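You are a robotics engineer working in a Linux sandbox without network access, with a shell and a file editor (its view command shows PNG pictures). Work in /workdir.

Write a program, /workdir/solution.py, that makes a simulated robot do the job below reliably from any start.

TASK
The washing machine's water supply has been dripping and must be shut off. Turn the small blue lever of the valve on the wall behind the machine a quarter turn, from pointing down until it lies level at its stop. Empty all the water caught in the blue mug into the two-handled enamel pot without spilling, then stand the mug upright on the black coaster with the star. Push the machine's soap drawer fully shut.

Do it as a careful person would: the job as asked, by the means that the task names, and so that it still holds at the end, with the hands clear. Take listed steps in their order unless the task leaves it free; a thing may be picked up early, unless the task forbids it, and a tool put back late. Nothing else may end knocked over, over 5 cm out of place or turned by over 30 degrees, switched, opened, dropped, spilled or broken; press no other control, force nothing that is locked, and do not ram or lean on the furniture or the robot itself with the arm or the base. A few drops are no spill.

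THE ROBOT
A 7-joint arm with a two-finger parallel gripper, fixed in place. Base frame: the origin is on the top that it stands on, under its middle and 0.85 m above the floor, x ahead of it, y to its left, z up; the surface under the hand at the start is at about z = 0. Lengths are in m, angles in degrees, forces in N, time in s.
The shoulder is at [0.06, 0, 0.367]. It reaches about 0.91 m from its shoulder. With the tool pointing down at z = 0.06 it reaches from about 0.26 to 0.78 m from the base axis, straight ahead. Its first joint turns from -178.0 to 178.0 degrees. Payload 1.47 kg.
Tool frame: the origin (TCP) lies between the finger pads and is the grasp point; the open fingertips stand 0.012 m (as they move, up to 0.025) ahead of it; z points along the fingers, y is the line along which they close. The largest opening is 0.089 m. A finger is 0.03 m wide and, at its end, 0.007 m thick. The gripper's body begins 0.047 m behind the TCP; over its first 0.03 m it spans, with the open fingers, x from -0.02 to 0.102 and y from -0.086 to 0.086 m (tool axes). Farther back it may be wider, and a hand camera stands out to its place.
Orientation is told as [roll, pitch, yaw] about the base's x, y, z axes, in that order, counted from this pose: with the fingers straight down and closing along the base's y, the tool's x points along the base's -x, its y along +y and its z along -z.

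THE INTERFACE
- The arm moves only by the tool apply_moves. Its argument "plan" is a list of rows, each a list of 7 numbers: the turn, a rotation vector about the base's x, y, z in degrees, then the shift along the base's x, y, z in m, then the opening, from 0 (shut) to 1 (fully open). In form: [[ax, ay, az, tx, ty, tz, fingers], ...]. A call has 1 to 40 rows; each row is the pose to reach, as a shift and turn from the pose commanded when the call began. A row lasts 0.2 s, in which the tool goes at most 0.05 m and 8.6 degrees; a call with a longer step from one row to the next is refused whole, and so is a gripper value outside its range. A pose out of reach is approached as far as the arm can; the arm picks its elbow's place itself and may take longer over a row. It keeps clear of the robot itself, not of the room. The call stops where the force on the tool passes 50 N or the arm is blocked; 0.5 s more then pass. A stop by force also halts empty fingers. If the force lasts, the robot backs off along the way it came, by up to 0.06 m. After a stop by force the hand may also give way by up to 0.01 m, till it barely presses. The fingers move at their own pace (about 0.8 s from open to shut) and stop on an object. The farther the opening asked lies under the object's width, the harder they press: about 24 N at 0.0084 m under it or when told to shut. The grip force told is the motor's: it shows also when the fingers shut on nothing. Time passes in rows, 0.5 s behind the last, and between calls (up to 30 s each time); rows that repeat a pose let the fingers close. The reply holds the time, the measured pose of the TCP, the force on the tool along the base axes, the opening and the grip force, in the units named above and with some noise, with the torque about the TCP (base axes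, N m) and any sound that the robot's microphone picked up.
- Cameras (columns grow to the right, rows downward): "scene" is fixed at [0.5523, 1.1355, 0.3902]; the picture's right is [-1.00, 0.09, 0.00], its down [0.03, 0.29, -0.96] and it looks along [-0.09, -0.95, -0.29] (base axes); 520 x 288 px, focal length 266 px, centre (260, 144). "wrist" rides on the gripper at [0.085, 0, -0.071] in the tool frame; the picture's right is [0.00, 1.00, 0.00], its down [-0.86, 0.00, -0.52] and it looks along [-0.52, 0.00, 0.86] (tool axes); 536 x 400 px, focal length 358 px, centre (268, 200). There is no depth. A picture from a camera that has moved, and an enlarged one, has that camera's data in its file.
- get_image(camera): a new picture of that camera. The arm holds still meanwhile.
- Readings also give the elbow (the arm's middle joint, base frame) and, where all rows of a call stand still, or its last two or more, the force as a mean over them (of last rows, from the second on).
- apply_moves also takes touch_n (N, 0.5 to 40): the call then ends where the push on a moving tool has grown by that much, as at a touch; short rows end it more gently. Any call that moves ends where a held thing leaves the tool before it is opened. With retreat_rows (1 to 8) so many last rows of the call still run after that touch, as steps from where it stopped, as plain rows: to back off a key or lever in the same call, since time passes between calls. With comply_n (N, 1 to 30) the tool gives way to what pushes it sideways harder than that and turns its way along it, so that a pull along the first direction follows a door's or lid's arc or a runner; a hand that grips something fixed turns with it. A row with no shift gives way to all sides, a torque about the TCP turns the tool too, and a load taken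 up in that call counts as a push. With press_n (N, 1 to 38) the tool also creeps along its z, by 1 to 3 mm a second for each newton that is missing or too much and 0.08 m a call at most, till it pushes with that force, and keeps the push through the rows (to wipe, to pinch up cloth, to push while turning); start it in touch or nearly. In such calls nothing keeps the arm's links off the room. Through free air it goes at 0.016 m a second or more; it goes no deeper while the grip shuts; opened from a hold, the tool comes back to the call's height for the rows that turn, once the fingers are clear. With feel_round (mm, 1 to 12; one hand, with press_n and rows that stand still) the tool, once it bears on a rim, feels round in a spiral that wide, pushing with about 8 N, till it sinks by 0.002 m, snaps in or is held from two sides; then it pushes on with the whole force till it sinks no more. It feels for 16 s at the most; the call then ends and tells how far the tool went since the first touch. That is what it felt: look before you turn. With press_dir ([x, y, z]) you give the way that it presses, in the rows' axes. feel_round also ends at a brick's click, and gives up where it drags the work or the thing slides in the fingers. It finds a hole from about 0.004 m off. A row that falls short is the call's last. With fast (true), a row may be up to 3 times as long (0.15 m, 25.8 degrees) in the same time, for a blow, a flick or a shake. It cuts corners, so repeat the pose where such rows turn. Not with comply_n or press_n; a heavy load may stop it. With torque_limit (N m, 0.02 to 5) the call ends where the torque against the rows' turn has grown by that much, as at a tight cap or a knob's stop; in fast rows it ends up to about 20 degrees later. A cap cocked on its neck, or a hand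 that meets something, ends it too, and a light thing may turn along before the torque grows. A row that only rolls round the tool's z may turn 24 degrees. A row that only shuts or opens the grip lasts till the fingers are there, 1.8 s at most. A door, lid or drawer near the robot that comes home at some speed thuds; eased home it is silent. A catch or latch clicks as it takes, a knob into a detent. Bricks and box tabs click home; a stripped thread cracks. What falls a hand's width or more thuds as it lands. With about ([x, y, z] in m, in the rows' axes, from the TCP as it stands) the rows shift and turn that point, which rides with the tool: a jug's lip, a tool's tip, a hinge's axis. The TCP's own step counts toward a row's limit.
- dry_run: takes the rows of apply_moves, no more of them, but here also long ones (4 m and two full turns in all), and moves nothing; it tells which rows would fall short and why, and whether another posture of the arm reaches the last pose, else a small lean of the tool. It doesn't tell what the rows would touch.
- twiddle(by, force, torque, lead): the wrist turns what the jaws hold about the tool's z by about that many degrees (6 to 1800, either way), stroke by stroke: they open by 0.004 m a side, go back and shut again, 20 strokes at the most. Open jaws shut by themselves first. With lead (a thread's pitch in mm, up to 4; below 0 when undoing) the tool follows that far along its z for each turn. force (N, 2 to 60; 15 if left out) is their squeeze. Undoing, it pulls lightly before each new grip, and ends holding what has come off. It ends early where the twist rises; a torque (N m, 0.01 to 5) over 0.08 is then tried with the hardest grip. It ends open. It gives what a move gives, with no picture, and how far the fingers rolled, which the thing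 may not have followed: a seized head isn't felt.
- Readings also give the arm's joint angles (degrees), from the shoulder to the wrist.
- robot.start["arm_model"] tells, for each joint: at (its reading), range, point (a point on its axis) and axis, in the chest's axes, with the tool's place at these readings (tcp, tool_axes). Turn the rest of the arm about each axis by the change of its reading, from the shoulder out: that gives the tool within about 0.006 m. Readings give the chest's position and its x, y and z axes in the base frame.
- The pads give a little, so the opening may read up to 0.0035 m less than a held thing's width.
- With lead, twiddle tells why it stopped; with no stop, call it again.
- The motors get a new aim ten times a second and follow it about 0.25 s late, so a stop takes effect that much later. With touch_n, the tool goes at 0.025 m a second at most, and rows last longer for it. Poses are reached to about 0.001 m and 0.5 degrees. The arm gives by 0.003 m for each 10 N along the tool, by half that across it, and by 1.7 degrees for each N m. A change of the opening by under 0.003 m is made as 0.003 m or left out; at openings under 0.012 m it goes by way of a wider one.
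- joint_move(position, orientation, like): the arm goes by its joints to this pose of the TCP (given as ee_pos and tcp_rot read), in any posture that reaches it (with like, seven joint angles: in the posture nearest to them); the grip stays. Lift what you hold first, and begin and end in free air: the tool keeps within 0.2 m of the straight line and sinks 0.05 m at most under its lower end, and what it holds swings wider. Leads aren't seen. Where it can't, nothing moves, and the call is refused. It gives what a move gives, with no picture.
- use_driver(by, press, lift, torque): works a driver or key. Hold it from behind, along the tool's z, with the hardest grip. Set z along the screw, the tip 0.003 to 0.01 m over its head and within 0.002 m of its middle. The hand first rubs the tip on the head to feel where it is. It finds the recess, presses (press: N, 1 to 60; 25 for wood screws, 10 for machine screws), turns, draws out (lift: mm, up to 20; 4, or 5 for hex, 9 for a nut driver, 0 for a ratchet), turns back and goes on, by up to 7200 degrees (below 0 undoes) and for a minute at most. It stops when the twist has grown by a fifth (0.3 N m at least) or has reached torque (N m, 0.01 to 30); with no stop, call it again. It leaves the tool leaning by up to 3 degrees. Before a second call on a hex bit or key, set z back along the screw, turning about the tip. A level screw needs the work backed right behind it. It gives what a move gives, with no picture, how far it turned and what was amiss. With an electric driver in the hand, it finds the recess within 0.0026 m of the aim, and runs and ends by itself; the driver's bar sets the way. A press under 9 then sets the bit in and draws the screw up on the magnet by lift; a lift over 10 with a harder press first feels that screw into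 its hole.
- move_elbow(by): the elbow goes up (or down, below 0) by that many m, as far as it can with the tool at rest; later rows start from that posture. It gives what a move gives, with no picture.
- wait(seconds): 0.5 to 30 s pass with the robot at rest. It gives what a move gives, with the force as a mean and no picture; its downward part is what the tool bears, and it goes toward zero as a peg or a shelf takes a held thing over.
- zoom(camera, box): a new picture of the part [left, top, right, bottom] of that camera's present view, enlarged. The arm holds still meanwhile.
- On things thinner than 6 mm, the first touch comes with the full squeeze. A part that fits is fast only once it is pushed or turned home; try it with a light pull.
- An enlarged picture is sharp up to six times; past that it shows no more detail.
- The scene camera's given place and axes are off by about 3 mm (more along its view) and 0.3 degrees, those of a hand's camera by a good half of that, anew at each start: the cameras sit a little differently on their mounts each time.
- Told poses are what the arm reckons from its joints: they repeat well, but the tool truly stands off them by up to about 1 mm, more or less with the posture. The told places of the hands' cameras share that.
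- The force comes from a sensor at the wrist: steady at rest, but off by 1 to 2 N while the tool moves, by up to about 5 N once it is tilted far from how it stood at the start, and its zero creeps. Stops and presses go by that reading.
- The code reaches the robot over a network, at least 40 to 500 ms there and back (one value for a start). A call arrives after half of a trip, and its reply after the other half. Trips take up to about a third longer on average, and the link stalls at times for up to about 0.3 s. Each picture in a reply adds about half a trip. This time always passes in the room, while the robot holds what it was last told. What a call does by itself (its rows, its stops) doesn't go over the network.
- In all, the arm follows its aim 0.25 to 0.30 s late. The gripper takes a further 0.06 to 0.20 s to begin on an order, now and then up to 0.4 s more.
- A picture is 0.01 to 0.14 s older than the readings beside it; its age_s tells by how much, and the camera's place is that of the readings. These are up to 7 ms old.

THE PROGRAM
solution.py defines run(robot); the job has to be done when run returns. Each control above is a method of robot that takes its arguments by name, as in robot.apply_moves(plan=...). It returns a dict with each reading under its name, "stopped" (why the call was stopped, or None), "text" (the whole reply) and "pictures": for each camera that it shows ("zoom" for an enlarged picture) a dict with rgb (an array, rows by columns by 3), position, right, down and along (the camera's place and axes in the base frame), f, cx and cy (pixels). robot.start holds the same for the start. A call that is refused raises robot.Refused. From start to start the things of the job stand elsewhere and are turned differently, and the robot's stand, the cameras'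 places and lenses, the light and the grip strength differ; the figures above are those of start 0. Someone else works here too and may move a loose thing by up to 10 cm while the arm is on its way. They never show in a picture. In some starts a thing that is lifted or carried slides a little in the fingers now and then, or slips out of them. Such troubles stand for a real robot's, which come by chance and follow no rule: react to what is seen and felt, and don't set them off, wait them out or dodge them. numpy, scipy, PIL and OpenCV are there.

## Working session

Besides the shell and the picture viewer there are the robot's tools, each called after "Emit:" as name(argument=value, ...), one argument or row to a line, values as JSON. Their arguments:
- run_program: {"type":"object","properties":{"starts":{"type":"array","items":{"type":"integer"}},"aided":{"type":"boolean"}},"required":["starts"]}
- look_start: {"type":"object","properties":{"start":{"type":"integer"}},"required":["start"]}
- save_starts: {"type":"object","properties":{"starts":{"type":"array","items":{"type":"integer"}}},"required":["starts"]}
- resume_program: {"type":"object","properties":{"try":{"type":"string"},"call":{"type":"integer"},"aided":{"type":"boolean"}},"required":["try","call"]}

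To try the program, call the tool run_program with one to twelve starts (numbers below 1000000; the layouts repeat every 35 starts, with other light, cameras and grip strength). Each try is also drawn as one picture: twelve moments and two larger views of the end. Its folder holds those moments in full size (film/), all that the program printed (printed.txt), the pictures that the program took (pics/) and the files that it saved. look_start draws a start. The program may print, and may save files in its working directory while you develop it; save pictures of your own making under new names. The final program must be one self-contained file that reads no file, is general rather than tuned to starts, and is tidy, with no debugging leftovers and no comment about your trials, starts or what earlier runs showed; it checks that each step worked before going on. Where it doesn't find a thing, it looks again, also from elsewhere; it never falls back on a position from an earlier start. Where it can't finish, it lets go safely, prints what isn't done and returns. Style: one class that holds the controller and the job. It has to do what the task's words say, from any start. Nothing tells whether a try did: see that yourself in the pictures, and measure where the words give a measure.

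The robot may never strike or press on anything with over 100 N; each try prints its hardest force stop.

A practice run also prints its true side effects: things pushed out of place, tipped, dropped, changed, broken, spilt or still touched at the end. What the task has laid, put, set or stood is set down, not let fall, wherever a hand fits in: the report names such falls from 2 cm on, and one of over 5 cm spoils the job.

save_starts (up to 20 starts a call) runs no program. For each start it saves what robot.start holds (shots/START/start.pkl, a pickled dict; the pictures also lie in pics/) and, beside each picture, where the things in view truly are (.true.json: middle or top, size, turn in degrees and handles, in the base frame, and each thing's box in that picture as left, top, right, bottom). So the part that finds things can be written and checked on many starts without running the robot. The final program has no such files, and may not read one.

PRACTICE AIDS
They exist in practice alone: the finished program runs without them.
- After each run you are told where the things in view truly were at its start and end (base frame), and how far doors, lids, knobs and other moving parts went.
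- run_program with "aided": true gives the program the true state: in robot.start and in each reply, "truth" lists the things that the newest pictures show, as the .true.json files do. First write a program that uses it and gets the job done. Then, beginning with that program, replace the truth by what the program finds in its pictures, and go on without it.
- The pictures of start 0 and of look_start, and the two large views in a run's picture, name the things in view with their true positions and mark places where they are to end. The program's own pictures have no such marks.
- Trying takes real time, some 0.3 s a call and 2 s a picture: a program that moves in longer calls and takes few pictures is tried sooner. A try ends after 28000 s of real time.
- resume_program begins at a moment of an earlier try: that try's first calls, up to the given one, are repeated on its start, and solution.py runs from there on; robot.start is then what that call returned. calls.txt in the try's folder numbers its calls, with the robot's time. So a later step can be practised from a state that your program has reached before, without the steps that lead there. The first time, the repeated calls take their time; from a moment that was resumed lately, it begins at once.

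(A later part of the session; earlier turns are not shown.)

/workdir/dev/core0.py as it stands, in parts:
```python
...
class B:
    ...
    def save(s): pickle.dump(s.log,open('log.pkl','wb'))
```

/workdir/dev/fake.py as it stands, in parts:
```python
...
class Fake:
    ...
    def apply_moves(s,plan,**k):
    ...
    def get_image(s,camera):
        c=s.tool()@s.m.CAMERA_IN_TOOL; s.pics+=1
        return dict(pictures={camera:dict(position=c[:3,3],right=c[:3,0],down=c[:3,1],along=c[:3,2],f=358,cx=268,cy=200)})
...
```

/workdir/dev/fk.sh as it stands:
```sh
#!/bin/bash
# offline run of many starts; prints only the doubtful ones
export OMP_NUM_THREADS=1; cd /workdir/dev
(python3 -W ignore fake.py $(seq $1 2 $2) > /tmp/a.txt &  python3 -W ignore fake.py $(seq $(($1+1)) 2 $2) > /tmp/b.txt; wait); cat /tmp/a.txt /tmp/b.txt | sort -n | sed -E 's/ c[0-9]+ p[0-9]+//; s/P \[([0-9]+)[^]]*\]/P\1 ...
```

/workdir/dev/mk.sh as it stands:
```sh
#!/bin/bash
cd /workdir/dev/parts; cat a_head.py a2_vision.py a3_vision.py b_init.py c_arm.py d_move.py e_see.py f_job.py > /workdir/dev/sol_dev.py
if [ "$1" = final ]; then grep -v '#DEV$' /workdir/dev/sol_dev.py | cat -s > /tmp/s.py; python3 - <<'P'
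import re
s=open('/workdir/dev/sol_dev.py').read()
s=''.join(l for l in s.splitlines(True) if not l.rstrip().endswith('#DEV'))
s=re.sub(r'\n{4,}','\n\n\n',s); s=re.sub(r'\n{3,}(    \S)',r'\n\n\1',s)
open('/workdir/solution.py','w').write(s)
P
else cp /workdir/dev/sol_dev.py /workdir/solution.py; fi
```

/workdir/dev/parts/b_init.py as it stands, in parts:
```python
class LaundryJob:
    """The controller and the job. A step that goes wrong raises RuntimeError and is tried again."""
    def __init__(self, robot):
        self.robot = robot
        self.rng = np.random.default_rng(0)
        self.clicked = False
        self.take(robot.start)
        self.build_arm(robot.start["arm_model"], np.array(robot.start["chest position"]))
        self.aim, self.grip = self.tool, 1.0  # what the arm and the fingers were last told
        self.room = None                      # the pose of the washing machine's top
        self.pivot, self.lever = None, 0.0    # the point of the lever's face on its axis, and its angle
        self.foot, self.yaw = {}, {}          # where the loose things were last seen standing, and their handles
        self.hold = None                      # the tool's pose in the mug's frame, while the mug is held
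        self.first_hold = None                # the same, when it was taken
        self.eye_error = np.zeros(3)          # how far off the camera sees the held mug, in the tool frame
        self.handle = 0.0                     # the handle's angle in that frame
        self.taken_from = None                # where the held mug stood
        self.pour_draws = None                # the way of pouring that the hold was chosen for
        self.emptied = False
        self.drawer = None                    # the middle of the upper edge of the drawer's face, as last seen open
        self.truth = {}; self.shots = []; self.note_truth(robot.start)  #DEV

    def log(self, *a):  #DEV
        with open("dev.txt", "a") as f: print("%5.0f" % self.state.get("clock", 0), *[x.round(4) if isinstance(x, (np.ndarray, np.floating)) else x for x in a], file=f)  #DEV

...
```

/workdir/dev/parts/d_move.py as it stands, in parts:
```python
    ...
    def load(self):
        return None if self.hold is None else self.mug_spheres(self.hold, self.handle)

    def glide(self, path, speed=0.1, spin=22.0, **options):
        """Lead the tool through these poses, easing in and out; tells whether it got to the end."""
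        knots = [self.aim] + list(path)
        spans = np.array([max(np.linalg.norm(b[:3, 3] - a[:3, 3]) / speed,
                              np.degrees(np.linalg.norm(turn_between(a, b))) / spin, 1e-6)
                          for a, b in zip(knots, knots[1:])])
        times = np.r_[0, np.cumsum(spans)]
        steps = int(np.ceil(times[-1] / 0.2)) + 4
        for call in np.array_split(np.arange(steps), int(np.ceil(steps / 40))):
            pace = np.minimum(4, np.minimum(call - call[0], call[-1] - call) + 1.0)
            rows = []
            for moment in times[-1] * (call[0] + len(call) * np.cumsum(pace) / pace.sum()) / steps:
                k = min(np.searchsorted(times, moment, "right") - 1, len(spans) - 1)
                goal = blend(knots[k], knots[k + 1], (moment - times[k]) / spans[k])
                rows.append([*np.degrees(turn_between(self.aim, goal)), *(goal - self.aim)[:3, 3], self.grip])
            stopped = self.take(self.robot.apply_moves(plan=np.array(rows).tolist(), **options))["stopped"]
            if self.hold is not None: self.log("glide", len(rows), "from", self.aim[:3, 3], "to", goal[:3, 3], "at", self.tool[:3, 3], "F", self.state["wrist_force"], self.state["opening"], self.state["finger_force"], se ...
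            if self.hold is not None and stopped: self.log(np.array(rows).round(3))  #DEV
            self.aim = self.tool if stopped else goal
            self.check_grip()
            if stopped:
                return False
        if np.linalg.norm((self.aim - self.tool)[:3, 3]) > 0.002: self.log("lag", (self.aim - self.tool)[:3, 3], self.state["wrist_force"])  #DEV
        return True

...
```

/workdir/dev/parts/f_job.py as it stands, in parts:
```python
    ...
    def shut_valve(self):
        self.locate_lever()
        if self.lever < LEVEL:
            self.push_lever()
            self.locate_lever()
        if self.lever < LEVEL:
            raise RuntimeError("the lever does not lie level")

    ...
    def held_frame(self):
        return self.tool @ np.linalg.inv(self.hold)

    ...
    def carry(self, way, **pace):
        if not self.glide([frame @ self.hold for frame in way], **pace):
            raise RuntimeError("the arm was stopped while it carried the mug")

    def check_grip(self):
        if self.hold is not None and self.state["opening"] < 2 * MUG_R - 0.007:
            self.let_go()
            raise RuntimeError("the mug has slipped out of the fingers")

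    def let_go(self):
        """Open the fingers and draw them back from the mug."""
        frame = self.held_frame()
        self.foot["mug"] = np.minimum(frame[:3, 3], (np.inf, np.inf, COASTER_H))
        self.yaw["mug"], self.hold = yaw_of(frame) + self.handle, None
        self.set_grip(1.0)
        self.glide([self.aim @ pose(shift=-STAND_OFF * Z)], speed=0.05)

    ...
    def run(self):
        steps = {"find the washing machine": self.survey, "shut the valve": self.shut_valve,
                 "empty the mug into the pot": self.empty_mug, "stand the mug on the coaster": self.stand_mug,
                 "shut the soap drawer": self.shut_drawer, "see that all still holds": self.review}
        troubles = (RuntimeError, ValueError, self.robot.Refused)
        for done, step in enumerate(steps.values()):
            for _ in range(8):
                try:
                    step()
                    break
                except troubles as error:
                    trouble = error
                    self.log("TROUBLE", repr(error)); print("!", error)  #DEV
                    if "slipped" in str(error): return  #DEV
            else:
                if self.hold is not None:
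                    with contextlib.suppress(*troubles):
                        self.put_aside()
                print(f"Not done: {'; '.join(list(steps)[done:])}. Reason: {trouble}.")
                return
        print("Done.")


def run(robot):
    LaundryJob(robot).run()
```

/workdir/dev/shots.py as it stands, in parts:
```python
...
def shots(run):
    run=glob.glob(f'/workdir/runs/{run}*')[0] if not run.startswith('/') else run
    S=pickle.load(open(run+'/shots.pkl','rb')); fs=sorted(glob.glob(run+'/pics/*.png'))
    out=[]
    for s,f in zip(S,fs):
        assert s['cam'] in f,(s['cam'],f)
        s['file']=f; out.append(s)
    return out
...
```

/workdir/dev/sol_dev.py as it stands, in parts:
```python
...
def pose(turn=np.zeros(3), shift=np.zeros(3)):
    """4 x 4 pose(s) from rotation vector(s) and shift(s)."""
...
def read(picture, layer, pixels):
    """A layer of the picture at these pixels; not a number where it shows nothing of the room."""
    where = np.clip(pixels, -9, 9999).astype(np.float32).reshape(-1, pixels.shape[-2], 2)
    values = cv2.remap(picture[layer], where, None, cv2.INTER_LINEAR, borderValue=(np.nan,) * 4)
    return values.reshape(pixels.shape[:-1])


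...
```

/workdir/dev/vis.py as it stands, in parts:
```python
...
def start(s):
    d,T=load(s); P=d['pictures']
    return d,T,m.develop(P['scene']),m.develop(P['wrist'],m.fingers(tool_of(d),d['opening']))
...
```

Emit:
run_program(
  starts=[139,142],
)

```text
start 139: the program ran to its end; ended at 233 s after 133 calls; force stops 0; side effects: none; picture: runs/025_start139/film.png
truly, at the start (base frame, m): washer stop valve lever middle [0.133, -0.758, 0.226], turned to 0.0 degrees (shut 0.0, open 90.0); mug middle [0.06, -0.359, 0.048], turned 25.0 degrees; enamel dye pot middle [0.201, -0.658, 0.05], turned -130.0 degrees; powdered coaster middle [0.021, -0.583, 0.004], turned -118.0 degrees; washing machine soap drawer middle [0.558, -0.412, -0.08], slid to 0.1 (shut 0.0, open 0.2)
truly, at the end (base frame, m): washer stop valve lever middle [0.15, -0.775, 0.25], turned to 90.0 degrees (shut 0.0, open 90.0); mug middle [0.038, -0.575, 0.056], turned 23.0 degrees; enamel dye pot middle [0.201, -0.658, 0.05], turned -130.0 degrees; powdered coaster middle [0.021, -0.583, 0.004], turned -118.0 degrees; washing machine soap drawer middle [0.487, -0.483, -0.08], slid to 0.0 (shut 0.0, open 0.2); laundry detergent middle [0.191, -0.728, 0.692], turned 135.0 degrees; laundry detergent middle [0.021, -0.559, 0.692], turned 135.0 degrees
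truly, parts that move: washer stop valve lever turns from 0 (shut) to 90 (open) degrees: 0 at the start, 0 to 90 on the way, 90 at the end; washing machine soap drawer slides from 0 (shut) to 200 (open) mm: 100 at the start, -0 to 100 on the way, 0 at the end; washing machine program dial turns from 0 (shut) to 315 (open) degrees: -0 at the start, -0 to -0 on the way, -0 at the end; tumble dryer water tank slides from 0 (shut) to 200 (open) mm: 0 at the start, 0 to 0 on the way, 0 at the end; washing machine door turns from 0 (shut) to 130 (open) degrees: 0 at the start, 0 to 0 on the way, 0 at the end
Done.

start 142: the program ran to its end; ended at 125 s after 57 calls; force stops 0; side effects: tea mug tipped; spilled 79 ml or g; tea mug was dropped, not set down; something was spilt; picture: runs/025_start142/film.png
truly, at the start (base frame, m): washer stop valve lever middle [0.722, 0.098, 0.226], turned to 0.0 degrees (shut 0.0, open 90.0); mug middle [0.311, 0.349, 0.048], turned -55.0 degrees; enamel dye pot middle [0.681, 0.194, 0.05], turned -47.0 degrees; powdered coaster middle [0.348, 0.139, 0.004], turned 129.0 degrees; washing machine soap drawer middle [0.377, 0.522, -0.08], slid to 0.1 (shut 0.0, open 0.2); laundry detergent middle [0.693, 0.156, 0.692], turned -135.0 degrees; laundry detergent middle [0.523, -0.014, 0.692], turned -135.0 degrees
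truly, at the end (base frame, m): washer stop valve lever middle [0.739, 0.115, 0.25], turned to 90.0 degrees (shut 0.0, open 90.0); enamel dye pot middle [0.681, 0.194, 0.05], turned -47.0 degrees; powdered coaster middle [0.348, 0.139, 0.004], turned 129.0 degrees; washing machine soap drawer middle [0.377, 0.522, -0.08], slid to 0.1 (shut 0.0, open 0.2); washing machine program dial middle [0.255, 0.388, -0.073], turned to -0.0 degrees (shut 0.0, open 315.0); washing machine start button middle [0.077, 0.199, -0.089], slid to -0.0 (shut 0.0, open 0.002)
truly, parts that move: washer stop valve lever turns from 0 (shut) to 90 (open) degrees: 0 at the start, 0 to 90 on the way, 90 at the end; washing machine soap drawer slides from 0 (shut) to 200 (open) mm: 100 at the start, 100 to 100 on the way, 100 at the end; washing machine program dial turns from 0 (shut) to 315 (open) degrees: -0 at the start, -0 to -0 on the way, -0 at the end; washing machine power button slides from 0 (shut) to 2 (open) mm: -0 at the start, -0 to -0 on the way, -0 at the end; washing machine start button slides from 0 (shut) to 2 (open) mm: -0 at the start, -0 to -0 on the way, -0 at the end
! the mug has slipped out of the fingers
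```

```bash
cd /workdir/runs; grep -A60 -E ' pitch ' 025_start142/dev.txt | cut -c1-260; echo ======; grep -A14 -E ' pitch ' 025_start139/dev.txt | cut -c1-260; grep MOVED 025*/dev.txt
```

```text
  103 pitch 26.0 handle 4.0
  103 notice 12 mug coaster [0.3523 0.135  0.    ] None mug [0.3035 0.3645 0.    ] -54
  109 between [-0.0024  0.0001  0.0036]
  112 gripped 0.078 27.9
  112 hold 14 [-0.0013  0.0021  0.0037] [-0.8 -0.1  0. ] 0.0305 0.078
  115 glide 6 from [0.3016 0.3676 0.0727] to [0.3009 0.3676 0.0847] at [0.3004 0.3671 0.0845] F [0.1, 0.1, -4.1] 0.078 27.4 
  115 hold 15 [ 0.0004  0.     -0.0003] [-1.   1.2 -0. ] None 0.078
  115 pour plan 0.023 [0.76 0.24 0.34 0.6  0.7  0.46 0.57 0.27]
  120 ['heard: thud']
  120 STOP stopped in row 8: the held thing left the tool; the commanded pose is now the measured one [-0.1, 0.0, -0.4] 0.0621
  120 glide 30 from [0.3009 0.3676 0.0847] to [0.6294 0.191  0.21  ] at [0.2978 0.3664 0.1821] F [-0.1, 0.0, -0.4] 0.0621 0.0 clock: 119.5
ee_pos: [0.2978, 0.3664, 0.1821]
tcp_rot: [-4.6, 65.6, 117.6]
wrist_force: [-0.1, 0.0, -0.4]
wrist_torque: [-0.04, -0.02, 0.02]
opening: 0.0621
finger_force: 0.0
joint angles: [77.1, 42.5, 2.1, 95.4, -40.5, 98.4, 154.9]
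elbow: [0.111, 0.231, 0.5479]
joints allow a turn about the tool's z of: [20.0, -350.0]
chest position: [-0.0001, 0.0, 0.3669]
chest axes: [[1.0, 0.0, 0.0], [0.0, 1.0, 0.0], [0.0, 0.0, 1.0]]
heard: thud
stopped in row 8: the held thing left the tool; the commanded pose is now the measured one
  120 [[ 9.400e-02 -1.032e+00  1.800e-02 -1.000e-03 -0.000e+00 -0.000e+00
   7.000e-01]
 [ 1.700e-02 -1.836e+00  1.500e-02 -2.000e-03 -0.000e+00  6.000e-03
   7.000e-01]
 [ 1.700e-02 -1.836e+00  1.500e-02 -2.000e-03 -0.000e+00  2.000e-02
   7.000e-01]
 [ 1.700e-02 -1.836e+00  1.500e-02 -2.000e-03 -0.000e+00  3.900e-02
   7.000e-01]
 [ 1.700e-02 -1.836e+00  1.500e-02 -2.000e-03 -0.000e+00  5.700e-02
   7.000e-01]
 [ 1.700e-02 -1.836e+00  1.500e-02 -2.000e-03 -0.000e+00  7.600e-02
   7.000e-01]
 [ 1.700e-02 -1.836e+00  1.500e-02 -2.000e-03 -0.000e+00  9.500e-02
   7.000e-01]
 [ 1.700e-02 -1.836e+00  1.500e-02 -2.000e-03 -0.000e+00  1.140e-01
   7.000e-01]
 [ 2.100e-02 -1.836e+00  2.240e-01  1.100e-02 -7.000e-03  1.180e-01
   7.000e-01]
 [ 2.500e-02 -1.836e+00  4.950e-01  2.700e-02 -1.500e-02  1.180e-01
   7.000e-01]
 [ 2.900e-02 -1.836e+00  7.660e-01  4.400e-02 -2.300e-02  1.180e-01
   7.000e-01]
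 [ 3.400e-02 -1.836e+00  1.038e+00  6.100e-02 -3.200e-02  1.180e-01
   7.000e-01]
 [ 3.800e-02 -1.836e+00  1.310e+00  7.800e-02 -4.000e-02  1.180e-01
   7.000e-01]
 [ 4.200e-02 -1.836e+00  1.583e+00  9.500e-02 -4.900e-02  1.180e-01
   7.000e-01]
 [ 4.700e-02 -1.836e+00  1.857e+00  1.120e-01 -5.700e-02  1.180e-01
   7.000e-01]
 [ 5.100e-02 -1.836e+00  2.131e+00  1.280e-01 -6.600e-02  1.180e-01
   7.000e-01]
 [ 5.600e-02 -1.835e+00  2.406e+00  1.450e-01 -7.500e-02  1.180e-01
   7.000e-01]
 [ 6.000e-02 -1.835e+00  2.682e+00  1.620e-01 -8.300e-02  1.180e-01
   7.000e-01]
 [ 6.400e-02 -1.835e+00  2.959e+00  1.790e-01 -9.200e-02  1.180e-01
======
   78 pitch 52.0 handle -162.0
   78 notice 15 mug mug [ 0.0447 -0.3656  0.    ] 26
   83 between [0.0006 0.     0.0014]
   85 gripped 0.0791 27.9
   85 hold 17 [ 0.0013 -0.0007  0.0014] [ 0.4 -0.1 -0. ] 0.0298 0.0791
   87 glide 6 from [ 0.0471 -0.3652  0.0742] to [ 0.0477 -0.365   0.0861] at [ 0.0478 -0.3647  0.0858] F [0.3, 1.2, -3.7] 0.0791 27.5 
   87 hold 18 [-0.0004 -0.     -0.0003] [-0.4  0.4  0. ] 0.034 0.0791
   87 pour plan 0.0217 [0.1  0.21 0.17 0.69 0.   0.75 0.37 0.5 ]
   95 glide 30 from [ 0.0477 -0.365   0.0861] to [ 0.2479 -0.6875  0.2115] at [ 0.2485 -0.6875  0.2114] F [0.2, 0.7, -3.2] 0.0791 28.1 
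   95 hold 19 [-0.0003 -0.0002 -0.0002] [ 0.5  0.2 -0. ] 0.0333 0.0791
   95 notice 20 None coaster [ 0.021  -0.5814  0.    ] None pot [ 0.2016 -0.6563  0.    ] -134
   95 tip 45 0.034
  102 glide 24 from [ 0.2479 -0.6875  0.2115] to [ 0.2451 -0.6956  0.2128] at [ 0.2454 -0.6958  0.2126] F [0.3, 0.4, -2.9] 0.0791 27.6 
  102 hold 21 [0.     0.0001 0.0004] [ 0.1 -0.1  0. ] 0.0062 0.0791
  102 tip 80 0.0287
```

```bash
cd /workdir; cat > solution.py <<'P'
def run(robot):
    print(robot.start["text"])
P
```

```text
(no output)
```

Emit:
resume_program(
  try="024_start139",
  call=56,
)

```text
start 139: the program ran to its end; ended at 95 s after 0 calls; force stops 0; side effects: tea mug tipped; spilled 78 ml or g; tea mug was dropped, not set down; something was spilt; picture: runs/026_start139/film.png
truly, at the start (base frame, m): washer stop valve lever middle [0.133, -0.758, 0.226], turned to 0.0 degrees (shut 0.0, open 90.0); mug middle [0.06, -0.359, 0.048], turned 25.0 degrees; enamel dye pot middle [0.201, -0.658, 0.05], turned -130.0 degrees; powdered coaster middle [0.021, -0.583, 0.004], turned -118.0 degrees; washing machine soap drawer middle [0.558, -0.412, -0.08], slid to 0.1 (shut 0.0, open 0.2)
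truly, at the end (base frame, m): washer stop valve lever middle [0.15, -0.775, 0.25], turned to 90.0 degrees (shut 0.0, open 90.0); mug middle [0.016, -0.517, 0.058], turned -51.0 degrees; enamel dye pot middle [0.201, -0.658, 0.05], turned -130.0 degrees; powdered coaster middle [0.022, -0.585, 0.004], turned -117.0 degrees; washing machine soap drawer middle [0.558, -0.412, -0.08], slid to 0.1 (shut 0.0, open 0.2); powdered coaster middle [-0.077, -0.483, 0.013], turned -139.0 degrees; washing machine cord middle [-0.099, -0.585, 0.062]
truly, parts that move: washer stop valve lever turns from 0 (shut) to 90 (open) degrees: 0 at the start, 0 to 90 on the way, 90 at the end; washing machine soap drawer slides from 0 (shut) to 200 (open) mm: 100 at the start, 100 to 100 on the way, 100 at the end; washing machine program dial turns from 0 (shut) to 315 (open) degrees: -0 at the start, -0 to -0 on the way, -0 at the end; tumble dryer water tank slides from 0 (shut) to 200 (open) mm: 0 at the start, 0 to 0 on the way, 0 at the end
clock: 94.8
ee_pos: [0.1152, -0.4892, 0.2047]
tcp_rot: [0.2, 42.2, 36.6]
wrist_force: [0.5, 0.5, 0.7]
wrist_torque: [-0.01, -0.05, -0.02]
opening: 0.0628
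finger_force: 0.1
joint angles: [-31.6, 15.4, -40.9, 131.8, -56.3, 37.0, 119.6]
elbow: [0.141, -0.0898, 0.6388]
joints allow a turn about the tool's z of: [140.0, -300.0]
chest position: [-0.0002, -0.0, 0.367]
chest axes: [[1.0, 0.0, 0.0], [0.0, 1.0, 0.0], [0.0, 0.0, 1.0]]
heard: thud
stopped in row 16: the held thing left the tool; the commanded pose is now the measured one
```

```bash
cd /workdir; cat > solution.py <<'P'
import numpy as np
def run(robot):
    def show(r, tag):
        m = [t for t in r.get("truth", []) if t["name"] == "mug"]
        print(tag, r["clock"], r["ee_pos"][2], r["wrist_force"], r["wrist_torque"], r["opening"], r["finger_force"], m[0]["centre"] if m else "", r["stopped"] or "")
    for k in range(12):
        r = robot.apply_moves(plan=[[0, 0, 0, 0, 0, 0.005, 0.7], [0, 0, 0, 0, 0, 0.01, 0.7]])
        show(r, "move")
        show(robot.get_image(camera="wrist"), "pic ")
        if r["stopped"] or r["opening"] < 0.07:
            break
P
```

```text
(no output)
```

Emit:
resume_program(
  try="025_start142",
  call=54,
  aided=true,
)

```text
start 142: the program crashed; ended at 118 s after 2 calls; force stops 0; side effects: tea mug is still touched; picture: runs/027_start142/film.png
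truly, at the start (base frame, m): washer stop valve lever middle [0.722, 0.098, 0.226], turned to 0.0 degrees (shut 0.0, open 90.0); mug middle [0.311, 0.349, 0.048], turned -55.0 degrees; enamel dye pot middle [0.681, 0.194, 0.05], turned -47.0 degrees; powdered coaster middle [0.348, 0.139, 0.004], turned 129.0 degrees; washing machine soap drawer middle [0.377, 0.522, -0.08], slid to 0.1 (shut 0.0, open 0.2); laundry detergent middle [0.693, 0.156, 0.692], turned -135.0 degrees; laundry detergent middle [0.523, -0.014, 0.692], turned -135.0 degrees
truly, at the end (base frame, m): washer stop valve lever middle [0.739, 0.115, 0.25], turned to 90.0 degrees (shut 0.0, open 90.0); mug middle [0.313, 0.35, 0.069], turned -55.0 degrees; enamel dye pot middle [0.681, 0.194, 0.05], turned -47.0 degrees; powdered coaster middle [0.348, 0.139, 0.004], turned 129.0 degrees; washing machine soap drawer middle [0.377, 0.522, -0.08], slid to 0.1 (shut 0.0, open 0.2); washing machine program dial middle [0.255, 0.388, -0.073], turned to -0.0 degrees (shut 0.0, open 315.0); powdered coaster middle [0.443, 0.018, 0.004], turned -45.0 degrees
truly, parts that move: washer stop valve lever turns from 0 (shut) to 90 (open) degrees: 0 at the start, 0 to 90 on the way, 90 at the end; washing machine soap drawer slides from 0 (shut) to 200 (open) mm: 100 at the start, 100 to 100 on the way, 100 at the end; washing machine program dial turns from 0 (shut) to 315 (open) degrees: -0 at the start, -0 to -0 on the way, -0 at the end
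move 117.2 0.094 [0.3, 0.0, -4.4] [-0.05, 0.0, -0.01] 0.078 28.0 [0.313, 0.349, 0.069] 
Traceback (most recent call last):
  File "solution.py", line 9, in run
    show(robot.get_image(camera="wrist"), "pic ")
    ~~~~^^^^^^^^^^^^^^^^^^^^^^^^^^^^^^^^^^^^^^^^^
  File "solution.py", line 5, in show
    print(tag, r["clock"], r["ee_pos"][2], r["wrist_force"], r["wrist_torque"], r["opening"], r["finger_force"], m[0]["centre"] if m else "", r["stopped"] or "")
               ~^^^^^^^^^
KeyError: 'clock'
```

```bash
cd /workdir; tail -8 runs/025_start142/calls.txt
```

```text
50 109.2 s get_image
51 111.6 s apply_moves
52 112.1 s get_image
53 114.9 s apply_moves
54 115.5 s get_image
55 119.5 s apply_moves
56 121.3 s apply_moves
57 124.8 s apply_moves
```

```bash
cd /workdir; cat > solution.py <<'P'
import numpy as np
def run(robot):
    for k in range(12):
        r = robot.apply_moves(plan=[[0, 0, 0, 0, 0, 0.005, 0.7], [0, 0, 0, 0, 0, 0.01, 0.7]])
        m = [t for t in robot.get_image(camera="wrist").get("truth", []) if t["name"] == "mug"]
        print(r["clock"], r["ee_pos"][2], r["wrist_force"], r["wrist_torque"], r["opening"], r["finger_force"], m[0]["centre"] if m else "", r["stopped"] or "")
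        if r["stopped"] or r["opening"] < 0.07:
            break
P
```

```text
(no output)
```

Emit:
resume_program(
  try="025_start142",
  call=54,
  aided=true,
)

```text
start 142: the program ran to its end; ended at 125 s after 8 calls; force stops 0; side effects: tea mug is still touched; picture: runs/028_start142/film.png
truly, at the start (base frame, m): washer stop valve lever middle [0.722, 0.098, 0.226], turned to 0.0 degrees (shut 0.0, open 90.0); mug middle [0.311, 0.349, 0.048], turned -55.0 degrees; enamel dye pot middle [0.681, 0.194, 0.05], turned -47.0 degrees; powdered coaster middle [0.348, 0.139, 0.004], turned 129.0 degrees; washing machine soap drawer middle [0.377, 0.522, -0.08], slid to 0.1 (shut 0.0, open 0.2); laundry detergent middle [0.693, 0.156, 0.692], turned -135.0 degrees; laundry detergent middle [0.523, -0.014, 0.692], turned -135.0 degrees
truly, at the end (base frame, m): washer stop valve lever middle [0.739, 0.115, 0.25], turned to 90.0 degrees (shut 0.0, open 90.0); mug middle [0.318, 0.358, 0.048], turned -50.0 degrees; enamel dye pot middle [0.681, 0.194, 0.05], turned -47.0 degrees; powdered coaster middle [0.348, 0.139, 0.004], turned 129.0 degrees; washing machine soap drawer middle [0.377, 0.522, -0.08], slid to 0.1 (shut 0.0, open 0.2); washing machine program dial middle [0.255, 0.388, -0.073], turned to -0.0 degrees (shut 0.0, open 315.0); washing machine power button middle [0.151, 0.273, -0.089], slid to -0.0 (shut 0.0, open 0.002); powdered coaster middle [0.443, 0.018, 0.004], turned -45.0 degrees
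truly, parts that move: washer stop valve lever turns from 0 (shut) to 90 (open) degrees: 0 at the start, 0 to 90 on the way, 90 at the end; washing machine soap drawer slides from 0 (shut) to 200 (open) mm: 100 at the start, 100 to 100 on the way, 100 at the end; washing machine program dial turns from 0 (shut) to 315 (open) degrees: -0 at the start, -0 to -0 on the way, -0 at the end; washing machine power button slides from 0 (shut) to 2 (open) mm: -0 at the start, -0 to -0 on the way, -0 at the end
117.2 0.0941 [0.3, 0.0, -4.4] [-0.05, 0.0, -0.01] 0.078 28.1 [0.313, 0.35, 0.069] 
119.5 0.1044 [0.2, 0.2, -4.2] [-0.03, 0.01, -0.01] 0.078 28.0 [0.312, 0.35, 0.079] 
121.9 0.1156 [-1.8, -1.0, 4.1] [-0.14, -0.02, -0.03] 0.0736 6.7 [0.318, 0.358, 0.048] 
123.5 0.1143 [-0.4, -0.5, 0.1] [-0.1, 0.02, 0.0] 0.0621 0.4 [0.318, 0.358, 0.048] stopped in row 1: the held thing left the tool; the commanded pose is now the measured one
```

```bash
cd /workdir/runs; grep -E ' (pitch|gripped|hold|TROUBLE|STOP|between|tip|pour plan|down) ' 016_start100/dev.txt | cut -c1-170 | head -40; echo; for d in 0*/; do if [ -f $d/dev.txt ]; then python3 - "$d" <<'P'
import sys,numpy as np
d=sys.argv[1]; L=open(d+'dev.txt').read().replace('[',' ').replace(']',' ').split('\n'); prev=''; o=[]
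for l in L:
    w=l.split()
    if len(w)<2: continue
    if w[1]=='hold' and prev!='gripped':
        try: v=np.array(w[3:9],float)
        except: continue
        if np.abs(v[:3]).max()>0.0045 or np.abs(v[3:5]).max()>7: o.append('%ss %s(%.0f %.0f %.0f|%.0f %.0f)'%(w[0],prev,*v[:3]*1e3,*v[3:5]))
    if 'left the tool' in l and w[1]=='STOP': o.append('OUT')
    if w[1] in('hold','gripped','tip','pour','carry'): prev=w[1]
if o: print(d,*o)
P
fi; done
```

```text
   76 pitch 53.0 handle 157.0
   82 between [-0.0008 -0.0003  0.0061]
   84 gripped 0.0781 22.0
   84 hold 13 [-0.0002  0.0003  0.0067] [ 0.  -0.5 -0. ] 0.03 0.0781
   87 hold 14 [ 0.0005  0.0001 -0.0129] [-0.1  0.2  0. ] 0.0309 0.0785
   97 hold 15 [-0.0001 -0.     -0.0046] [ 0.  -4.3 -0. ] 0.0318 0.0778
  100 hold 16 [-0.0001  0.0001 -0.0004] [-0.  -0.4  0. ] 0.0307 0.0778
  107 down 0.0040 0.0
  110 down 0.0025 0.0
  113 down 0.0010 -0.1
  116 down -0.0005 0.1
  119 down -0.0020 3.9
  126 TROUBLE RuntimeError('the mug has slid in the fingers')
  144 pitch 60.0 handle 140.0
  150 between [-0.0002 -0.0002  0.0061]
  152 gripped 0.0792 21.8
  152 hold 22 [0.0005 0.0005 0.0058] [ 0.1 -0.5 -0. ] 0.0297 0.0792
  155 hold 23 [ 0.0013 -0.0001 -0.0124] [-0.1  0.  -0. ] 0.0299 0.0792
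  166 hold 24 [0.0002 0.0002 0.0001] [-0.1 -1.5  0. ] None 0.0792
  169 hold 25 [-0.0002 -0.     -0.    ] [ 0.  0. -0.] None 0.0792
  176 down 0.0040 -0.1
  179 down 0.0025 -0.2
  183 down 0.0010 3.3
  188 TROUBLE RuntimeError('the mug has slid in the fingers')
  199 pitch 49.0 handle 158.0
  205 between [-0.0011 -0.0004  0.0063]
  207 gripped 0.0781 22.1
  207 hold 31 [-0.0005  0.0005  0.0058] [ 0.5 -0.2  0. ] 0.0299 0.0781
  210 hold 32 [-0.0002 -0.0001 -0.0002] [-0.  0. -0.] 0.03 0.0781
  210 pour plan 0.022 [0.89 0.11 0.63 0.74 0.82 0.44 0.41 0.24]
  217 hold 33 [ 0.0012 -0.0002 -0.0006] [-0.9 -0.5  0. ] 0.0299 0.077
  217 tip 45 0.034
  226 hold 35 [ 0.0003 -0.0005  0.0005] [ 0.3 -1.2 -0. ] None 0.077
  226 tip 80 0.0283
  232 hold 36 [-0.0004 -0.0006  0.0001] [-0.8  1.9 -0. ] 0.0059 0.077
  232 tip 115 0.022
  238 hold 37 [ 0.0002 -0.0003 -0.0012] [ 0.2 -0.1 -0. ] 0.0066 0.077
  250 hold 38 [0.0013 0.0018 0.0008] [ 0.9 -3.6 -0. ] 0.0072 0.077
  266 hold 40 [ 0.0004 -0.0007  0.0001] [-0.1 -0.   0. ] 0.0076 0.077
  269 hold 41 [-0.0001  0.      0.0003] [0.  0.1 0. ] 0.0076 0.077

013_start54/ 110s hold(6 1 0|0 -4)
013_start57/ 127s hold(7 1 -1|0 -4)
013_start60/ 210s hold(47 1 12|1 -30)
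013_start66/ 131s hold(7 0 -5|1 -2) 147s carry(0 1 -5|0 0)
015_start78/ 98s pour(0 0 -8|2 1) 145s carry(-1 -0 -7|-0 -0)
016_start100/ 87s hold(0 0 -13|-0 0) 97s carry(-0 -0 -5|0 -4) 155s hold(1 -0 -12|-0 0)
016_start102/ 200s tip(-1 -1 2|-10 -3) 206s tip(0 2 -2|10 3)
016_start103/ 167s carry(-1 -0 -9|0 -3)
016_start105/ 117s hold(4 -1 -2|0 -8)
017_start114/ 170s tip(3 0 -2|1 -10) 292s carry(0 0 -5|0 -2)
017_start116/ 447s carry(-0 -0 -6|-0 2)
018_start112/ 177s pour(1 -0 -8|-2 2) 233s carry(-0 0 -7|-0 0)
018_start113/ 266s carry(0 0 -10|0 2)
018_start118/ 137s hold(4 0 -13|-0 0) 236s carry(0 -0 -8|-0 -3)
018_start119/ 242s carry(-1 0 -5|-0 -3)
025_start142/ OUT
```

```bash
cd /workdir/dev/parts; python3 - <<'P'
def sub(fn, a, b):
    s=open(fn).read(); assert s.count(a)==1,(fn,a,s.count(a)); open(fn,'w').write(s.replace(a,b))
sub('f_job.py','''                    if "slipped" in str(error): return  #DEV
''','')
sub('d_move.py','''            if self.hold is not None and stopped: self.log(np.array(rows).round(3))  #DEV
''','')
sub('b_init.py','''        self.emptied = False
''','''        self.emptied, self.dropped = False, False
''')
sub('f_job.py','''            self.let_go()
            raise RuntimeError("the mug has slipped out of the fingers")
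''','''            self.dropped = True
            self.let_go()
            raise RuntimeError("the mug has slipped out of the fingers")
''')
sub('f_job.py','''                print(f"Not done: {'; '.join(list(steps)[done:])}. Reason: {trouble}.")
                return
        print("Done.")
''','''                print(f"Not done: {'; '.join(list(steps)[done:])}. Reason: {trouble}.")
                break
        else:
            print("All steps are done.")
        if self.dropped:
            print("The mug slipped out of the fingers on the way; water may have been spilled.")
''')
P
cd ..; sed -i 's/Done\\\. /All steps are done\\. /' fk.sh; ./mk.sh; cat >> ../solution.py <<'P'


_carry = LaundryJob.carry
def slow(self, way, **pace):
    if not pace and not self.dropped and not self.emptied: pace = dict(speed=0.02)
    _carry(self, way, **pace)
LaundryJob.carry = slow
P
cat > emp.py <<'P'
# the inside of the mug right after the pour, for builds without logs
import sys,glob
from PIL import Image, ImageDraw
ims=[]
for d in sorted([d for a in sys.argv[1:] for d in glob.glob(f'/workdir/runs/{a}*')],key=lambda d:int(d.split('start')[1])):
    C=[l.split() for l in open(d+'/calls.txt')]; fs=sorted(glob.glob(d+'/pics/*_wrist.png'))[1:]
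    waits=[k for k in range(1,len(C)) if C[k][-1]=='wait' and C[k-1][-1]=='get_image' and float(C[k][1])-float(C[k-1][1])>2.9 and C[k+1][-1]=='apply_moves' and C[k-2][-1]=='apply_moves' and [c[-1] for c in C[k-6:k]].count('get_image')>=3]
    if not waits: print(d,'no pour'); continue
    n=sum(c[-1]=='get_image' for c in C[:waits[-1]])
    im=Image.open(fs[n]).convert('RGB').crop((88,100,448,400)).resize((210,175),Image.LANCZOS); ImageDraw.Draw(im).text((3,3),d.split('start')[1],fill=(255,0,0)); ims.append(im)
W=Image.new('RGB',(210*min(6,len(ims)),175*((len(ims)+5)//6)))
for k,im in enumerate(ims): W.paste(im,(k%6*210,k//6*175))
W.save('/workdir/dev/m.png')
P
python3 emp.py 024
```

```text
/workdir/runs/024_start139 no pour
/workdir/runs/024_start142 no pour
```

Emit:
run_program(
  starts=[142],
  aided=true,
)

```text
start 142: the program ran to its end; ended at 318 s after 135 calls; force stops 0; side effects: none; picture: runs/029_start142/film.png
truly, at the start (base frame, m): washer stop valve lever middle [0.722, 0.098, 0.226], turned to 0.0 degrees (shut 0.0, open 90.0); mug middle [0.311, 0.349, 0.048], turned -55.0 degrees; enamel dye pot middle [0.681, 0.194, 0.05], turned -47.0 degrees; powdered coaster middle [0.348, 0.139, 0.004], turned 129.0 degrees; washing machine soap drawer middle [0.377, 0.522, -0.08], slid to 0.1 (shut 0.0, open 0.2); laundry detergent middle [0.693, 0.156, 0.692], turned -135.0 degrees; laundry detergent middle [0.523, -0.014, 0.692], turned -135.0 degrees
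truly, at the end (base frame, m): washer stop valve lever middle [0.739, 0.115, 0.25], turned to 90.0 degrees (shut 0.0, open 90.0); mug middle [0.352, 0.12, 0.056], turned -87.0 degrees; enamel dye pot middle [0.681, 0.194, 0.05], turned -47.0 degrees; powdered coaster middle [0.348, 0.139, 0.004], turned 129.0 degrees; washing machine soap drawer middle [0.447, 0.451, -0.08], slid to 0.0 (shut 0.0, open 0.2); powdered coaster middle [0.443, 0.018, 0.004], turned -45.0 degrees; laundry detergent middle [0.693, 0.156, 0.692], turned -135.0 degrees
truly, parts that move: washer stop valve lever turns from 0 (shut) to 90 (open) degrees: 0 at the start, 0 to 90 on the way, 90 at the end; washing machine soap drawer slides from 0 (shut) to 200 (open) mm: 100 at the start, -0 to 100 on the way, 0 at the end; washing machine program dial turns from 0 (shut) to 315 (open) degrees: -0 at the start, -0 to -0 on the way, -0 at the end; tumble dryer water tank slides from 0 (shut) to 200 (open) mm: 0 at the start, 0 to 0 on the way, 0 at the end; washing machine door turns from 0 (shut) to 130 (open) degrees: 0 at the start, 0 to 0 on the way, 0 at the end
All steps are done.
```

View /workdir/dev/m.png

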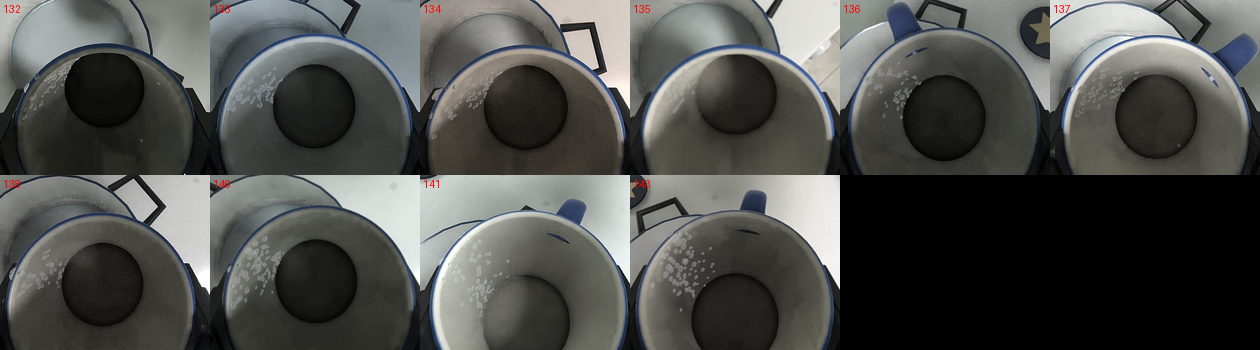

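```bash
cd /workdir/runs; grep -A12 -E ' pitch ' 029_start142/dev.txt | cut -c1-200; grep -c . 029_start142/dev.txt; grep -E "TROUBLE|MOVED|STOP" 029_start142/dev.txt; cat ../dev/inject.py; cat 028_start142/calls.txt | tail -9
```

```text
   97 pitch 28.0 handle -28.0
   97 notice 12 mug coaster [0.3527 0.1362 0.    ] None mug [0.3035 0.3655 0.    ] -54
  103 between [-0.0026 -0.0002  0.0039]
  106 gripped 0.0775 27.6
  106 hold 14 [-0.0018  0.0024  0.004 ] [ 0.  -0.3  0. ] 0.0308 0.0775
  109 glide 6 from [0.3003 0.3671 0.0729] to [0.2997 0.3666 0.0848] at [0.2994 0.3663 0.0846] F [0.1, 0.1, -3.8] 0.0775 27.6 
  109 hold 15 [ 0.0002 -0.     -0.0005] [-0.1 -0.3 -0. ] 0.03 0.0775
  109 pour plan 0.022 [0.75 0.31 0.22 0.74 0.69 0.32 0.69 0.  ]
  119 glide 36 from [0.2997 0.3666 0.0848] to [0.2865 0.3327 0.1871] at [0.2867 0.3328 0.1868] F [0.1, -0.2, -4.1] 0.0772 28.1 
  127 glide 35 from [0.2865 0.3327 0.1871] to [0.3945 0.2831 0.2034] at [0.394  0.2832 0.2027] F [-0.2, 0.0, -4.1] 0.0772 28.0 
  135 glide 35 from [0.3945 0.2831 0.2034] to [0.5173 0.2268 0.2034] at [0.5172 0.2268 0.2031] F [0.0, -0.3, -4.0] 0.0772 27.7 
  143 glide 35 from [0.5173 0.2268 0.2034] to [0.6337 0.1735 0.2104] at [0.6336 0.1735 0.2102] F [-0.1, -0.2, -4.1] 0.0772 28.3 
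  143 hold 16 [-0.0005 -0.0005 -0.0035] [ 0.4 -0.2 -0. ] 0.0342 0.0772
108


class Faulty(LaundryJob):
    """Shifts the program's own beliefs, which is to it as if the thing had been moved."""
    left = None
    def once(self, name):
        self.left = set(FAULTS) if self.left is None else self.left
        hit = name in self.left; self.left.discard(name)
        if hit: self.log("INJECT", name)
        return hit
    def free_shift(self, name, size):
        others = [f for n, f in self.foot.items() if n != name]
        c = self.foot[name] + circle(size, 0, 24)
        inside = np.abs(np.array([self.to_room(p) for p in c])[:, :2]).max(1) < 0.2
        room = np.min([np.linalg.norm(c - f, axis=1) for f in others], 0) + inside
        return c[room.argmax()]
    def locate(self, name):
        super().locate(name)
        if name == "mug" and self.once("mug"): self.foot["mug"] = self.free_shift("mug", 0.07)
        if name == "coaster" and self.hold is not None and self.once("coaster"):
            self.foot["coaster"] = self.free_shift("coaster", self.size)
    def lift(self):
        if self.once("slip"):
            self.take(self.robot.apply_moves(plan=[[0.0] * 6 + [1.0]] * 2)); self.grip = 1.0
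            self.glide([pose(shift=0.055 * Z) @ self.aim], speed=0.04)
            self.set_grip(0.7)
        super().lift()
        if self.once("pot"): self.foot["pot"] = self.free_shift("pot", 0.08)


FAULTS = ("mug", "slip", "pot", "coaster")


def run(robot):
    job = Faulty(robot)
    job.size = (0.03, 0.055, 0.09)[int(abs(robot.start["ee_pos"][0]) * 1e4) % 3]
    job.log("SIZE", job.size)
    job.run()
54 115.5 s get_image
55 117.2 s apply_moves
56 117.8 s get_image
57 119.5 s apply_moves
58 120.0 s get_image
59 121.9 s apply_moves
60 122.4 s get_image
61 123.5 s apply_moves
62 124.1 s get_image
```

```bash
cd /workdir/dev; ./mk.sh; python3 - <<'P'
import pickle,glob,numpy as np
S=pickle.load(open('/workdir/runs/025_start142/shots.pkl','rb')); s=S[-1]
d=pickle.load(open(sorted(glob.glob('/workdir/shots/2/start.pkl'))[0],'rb'))
model={k:(np.array(v).tolist() if not isinstance(v,str) else v) for k,v in d['arm_model'].items()}
open('/workdir/solution.py','a').write(f'''

def run(robot):
    robot.start.setdefault("arm_model", {model!r})
    job = LaundryJob(robot)
    job.room = np.array({s["room"].tolist()!r})
    job.foot = {{k: np.array(v) for k, v in { {k:v.tolist() for k,v in s["foot"].items()}!r}.items()}}
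    job.yaw = {{"pot": np.radians(-47)}}
    job.hold = job.first_hold = np.array({s["hold"].tolist()!r})
    job.handle, job.grip, job.taken_from = np.radians(4), 0.7, np.array([0.3035, 0.3645, 0])
    job.pivot, job.lever = np.array([0.718, 0.102, 0.25]), np.pi / 2
    job.pour_draws = np.array([0.76, 0.24, 0.34, 0.6, 0.7, 0.46, 0.57, 0.27])
    job.survey = lambda: None
    def first():
        del job.shut_valve
        job.first = False
    job.first = True
    def valve():
        if job.first:
            job.first = False
            try:
                job.carry([pose(shift=0.02 * Z) @ job.held_frame()], speed=0.02)
            except RuntimeError as e:
                print("!", e)
        else:
            LaundryJob.shut_valve(job)
    job.shut_valve = valve
    job.run()
''')
P
grep " lever " ../runs/025_start142/dev.txt | tail -1
```

```text
   75 lever 8 (array([0.7201, 0.1025, 0.2522]), np.float64(89.9))
```

Emit:
resume_program(
  try="028_start142",
  call=57,
)

```text
start 142: the program ran to its end; ended at 356 s after 103 calls; force stops 0; side effects: none; picture: runs/030_start142/film.png
truly, at the start (base frame, m): washer stop valve lever middle [0.722, 0.098, 0.226], turned to 0.0 degrees (shut 0.0, open 90.0); mug middle [0.311, 0.349, 0.048], turned -55.0 degrees; enamel dye pot middle [0.681, 0.194, 0.05], turned -47.0 degrees; powdered coaster middle [0.348, 0.139, 0.004], turned 129.0 degrees; washing machine soap drawer middle [0.377, 0.522, -0.08], slid to 0.1 (shut 0.0, open 0.2); laundry detergent middle [0.693, 0.156, 0.692], turned -135.0 degrees; laundry detergent middle [0.523, -0.014, 0.692], turned -135.0 degrees
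truly, at the end (base frame, m): washer stop valve lever middle [0.739, 0.115, 0.25], turned to 90.0 degrees (shut 0.0, open 90.0); mug middle [0.36, 0.122, 0.055], turned -62.0 degrees; enamel dye pot middle [0.681, 0.194, 0.05], turned -47.0 degrees; powdered coaster middle [0.348, 0.139, 0.004], turned 129.0 degrees; washing machine soap drawer middle [0.447, 0.451, -0.08], slid to 0.0 (shut 0.0, open 0.2); powdered coaster middle [0.443, 0.018, 0.004], turned -45.0 degrees; washing machine cord middle [0.55, -0.134, 0.062]; laundry detergent middle [0.693, 0.156, 0.692], turned -135.0 degrees; laundry detergent middle [0.523, -0.014, 0.692], turned -135.0 degrees
truly, parts that move: washer stop valve lever turns from 0 (shut) to 90 (open) degrees: 0 at the start, 0 to 90 on the way, 90 at the end; washing machine soap drawer slides from 0 (shut) to 200 (open) mm: 100 at the start, 0 to 100 on the way, 0 at the end; washing machine program dial turns from 0 (shut) to 315 (open) degrees: -0 at the start, -0 to -0 on the way, -0 at the end; washing machine power button slides from 0 (shut) to 2 (open) mm: -0 at the start, -0 to -0 on the way, -0 at the end; tumble dryer water tank slides from 0 (shut) to 200 (open) mm: 0 at the start, 0 to 0 on the way, 0 at the end; washing machine door turns from 0 (shut) to 130 (open) degrees: 0 at the start, 0 to 0 on the way, 0 at the end
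! the mug has slipped out of the fingers
All steps are done.
The mug slipped out of the fingers on the way; water may have been spilled.
```

```bash
cd /workdir/dev; ./mk.sh final; python3 lint.py; cp ../solution.py final_v2.py; diff final_v1.py final_v2.py; tail -32 ../solution.py
```

```text
unused fn __init__
1372 lines
['                print(f"Not done: {\'; \'.join(list(steps)[done:])}. Reason: {trouble}.")', '            print("All steps are done.")', '            print("The mug slipped out of the fingers on the way; water may have been spilled.")']
474c474
<         self.emptied = False
---
>         self.emptied, self.dropped = False, False
1073a1074
>             self.dropped = True
1362,1363c1363,1367
<                 return
<         print("Done.")
---
>                 break
>         else:
>             print("All steps are done.")
>         if self.dropped:
>             print("The mug slipped out of the fingers on the way; water may have been spilled.")

    def review(self):
        """See that the mug and the lever are still as they were left, and end with the hand clear."""
        self.stand_mug()
        self.shut_valve()

    def run(self):
        steps = {"find the washing machine": self.survey, "shut the valve": self.shut_valve,
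                 "empty the mug into the pot": self.empty_mug, "stand the mug on the coaster": self.stand_mug,
                 "shut the soap drawer": self.shut_drawer, "see that all still holds": self.review}
        troubles = (RuntimeError, ValueError, self.robot.Refused)
        for done, step in enumerate(steps.values()):
            for _ in range(8):
                try:
                    step()
                    break
                except troubles as error:
                    trouble = error
            else:
                if self.hold is not None:
                    with contextlib.suppress(*troubles):
                        self.put_aside()
                print(f"Not done: {'; '.join(list(steps)[done:])}. Reason: {trouble}.")
                break
        else:
            print("All steps are done.")
        if self.dropped:
            print("The mug slipped out of the fingers on the way; water may have been spilled.")


def run(robot):
    LaundryJob(robot).run()
```

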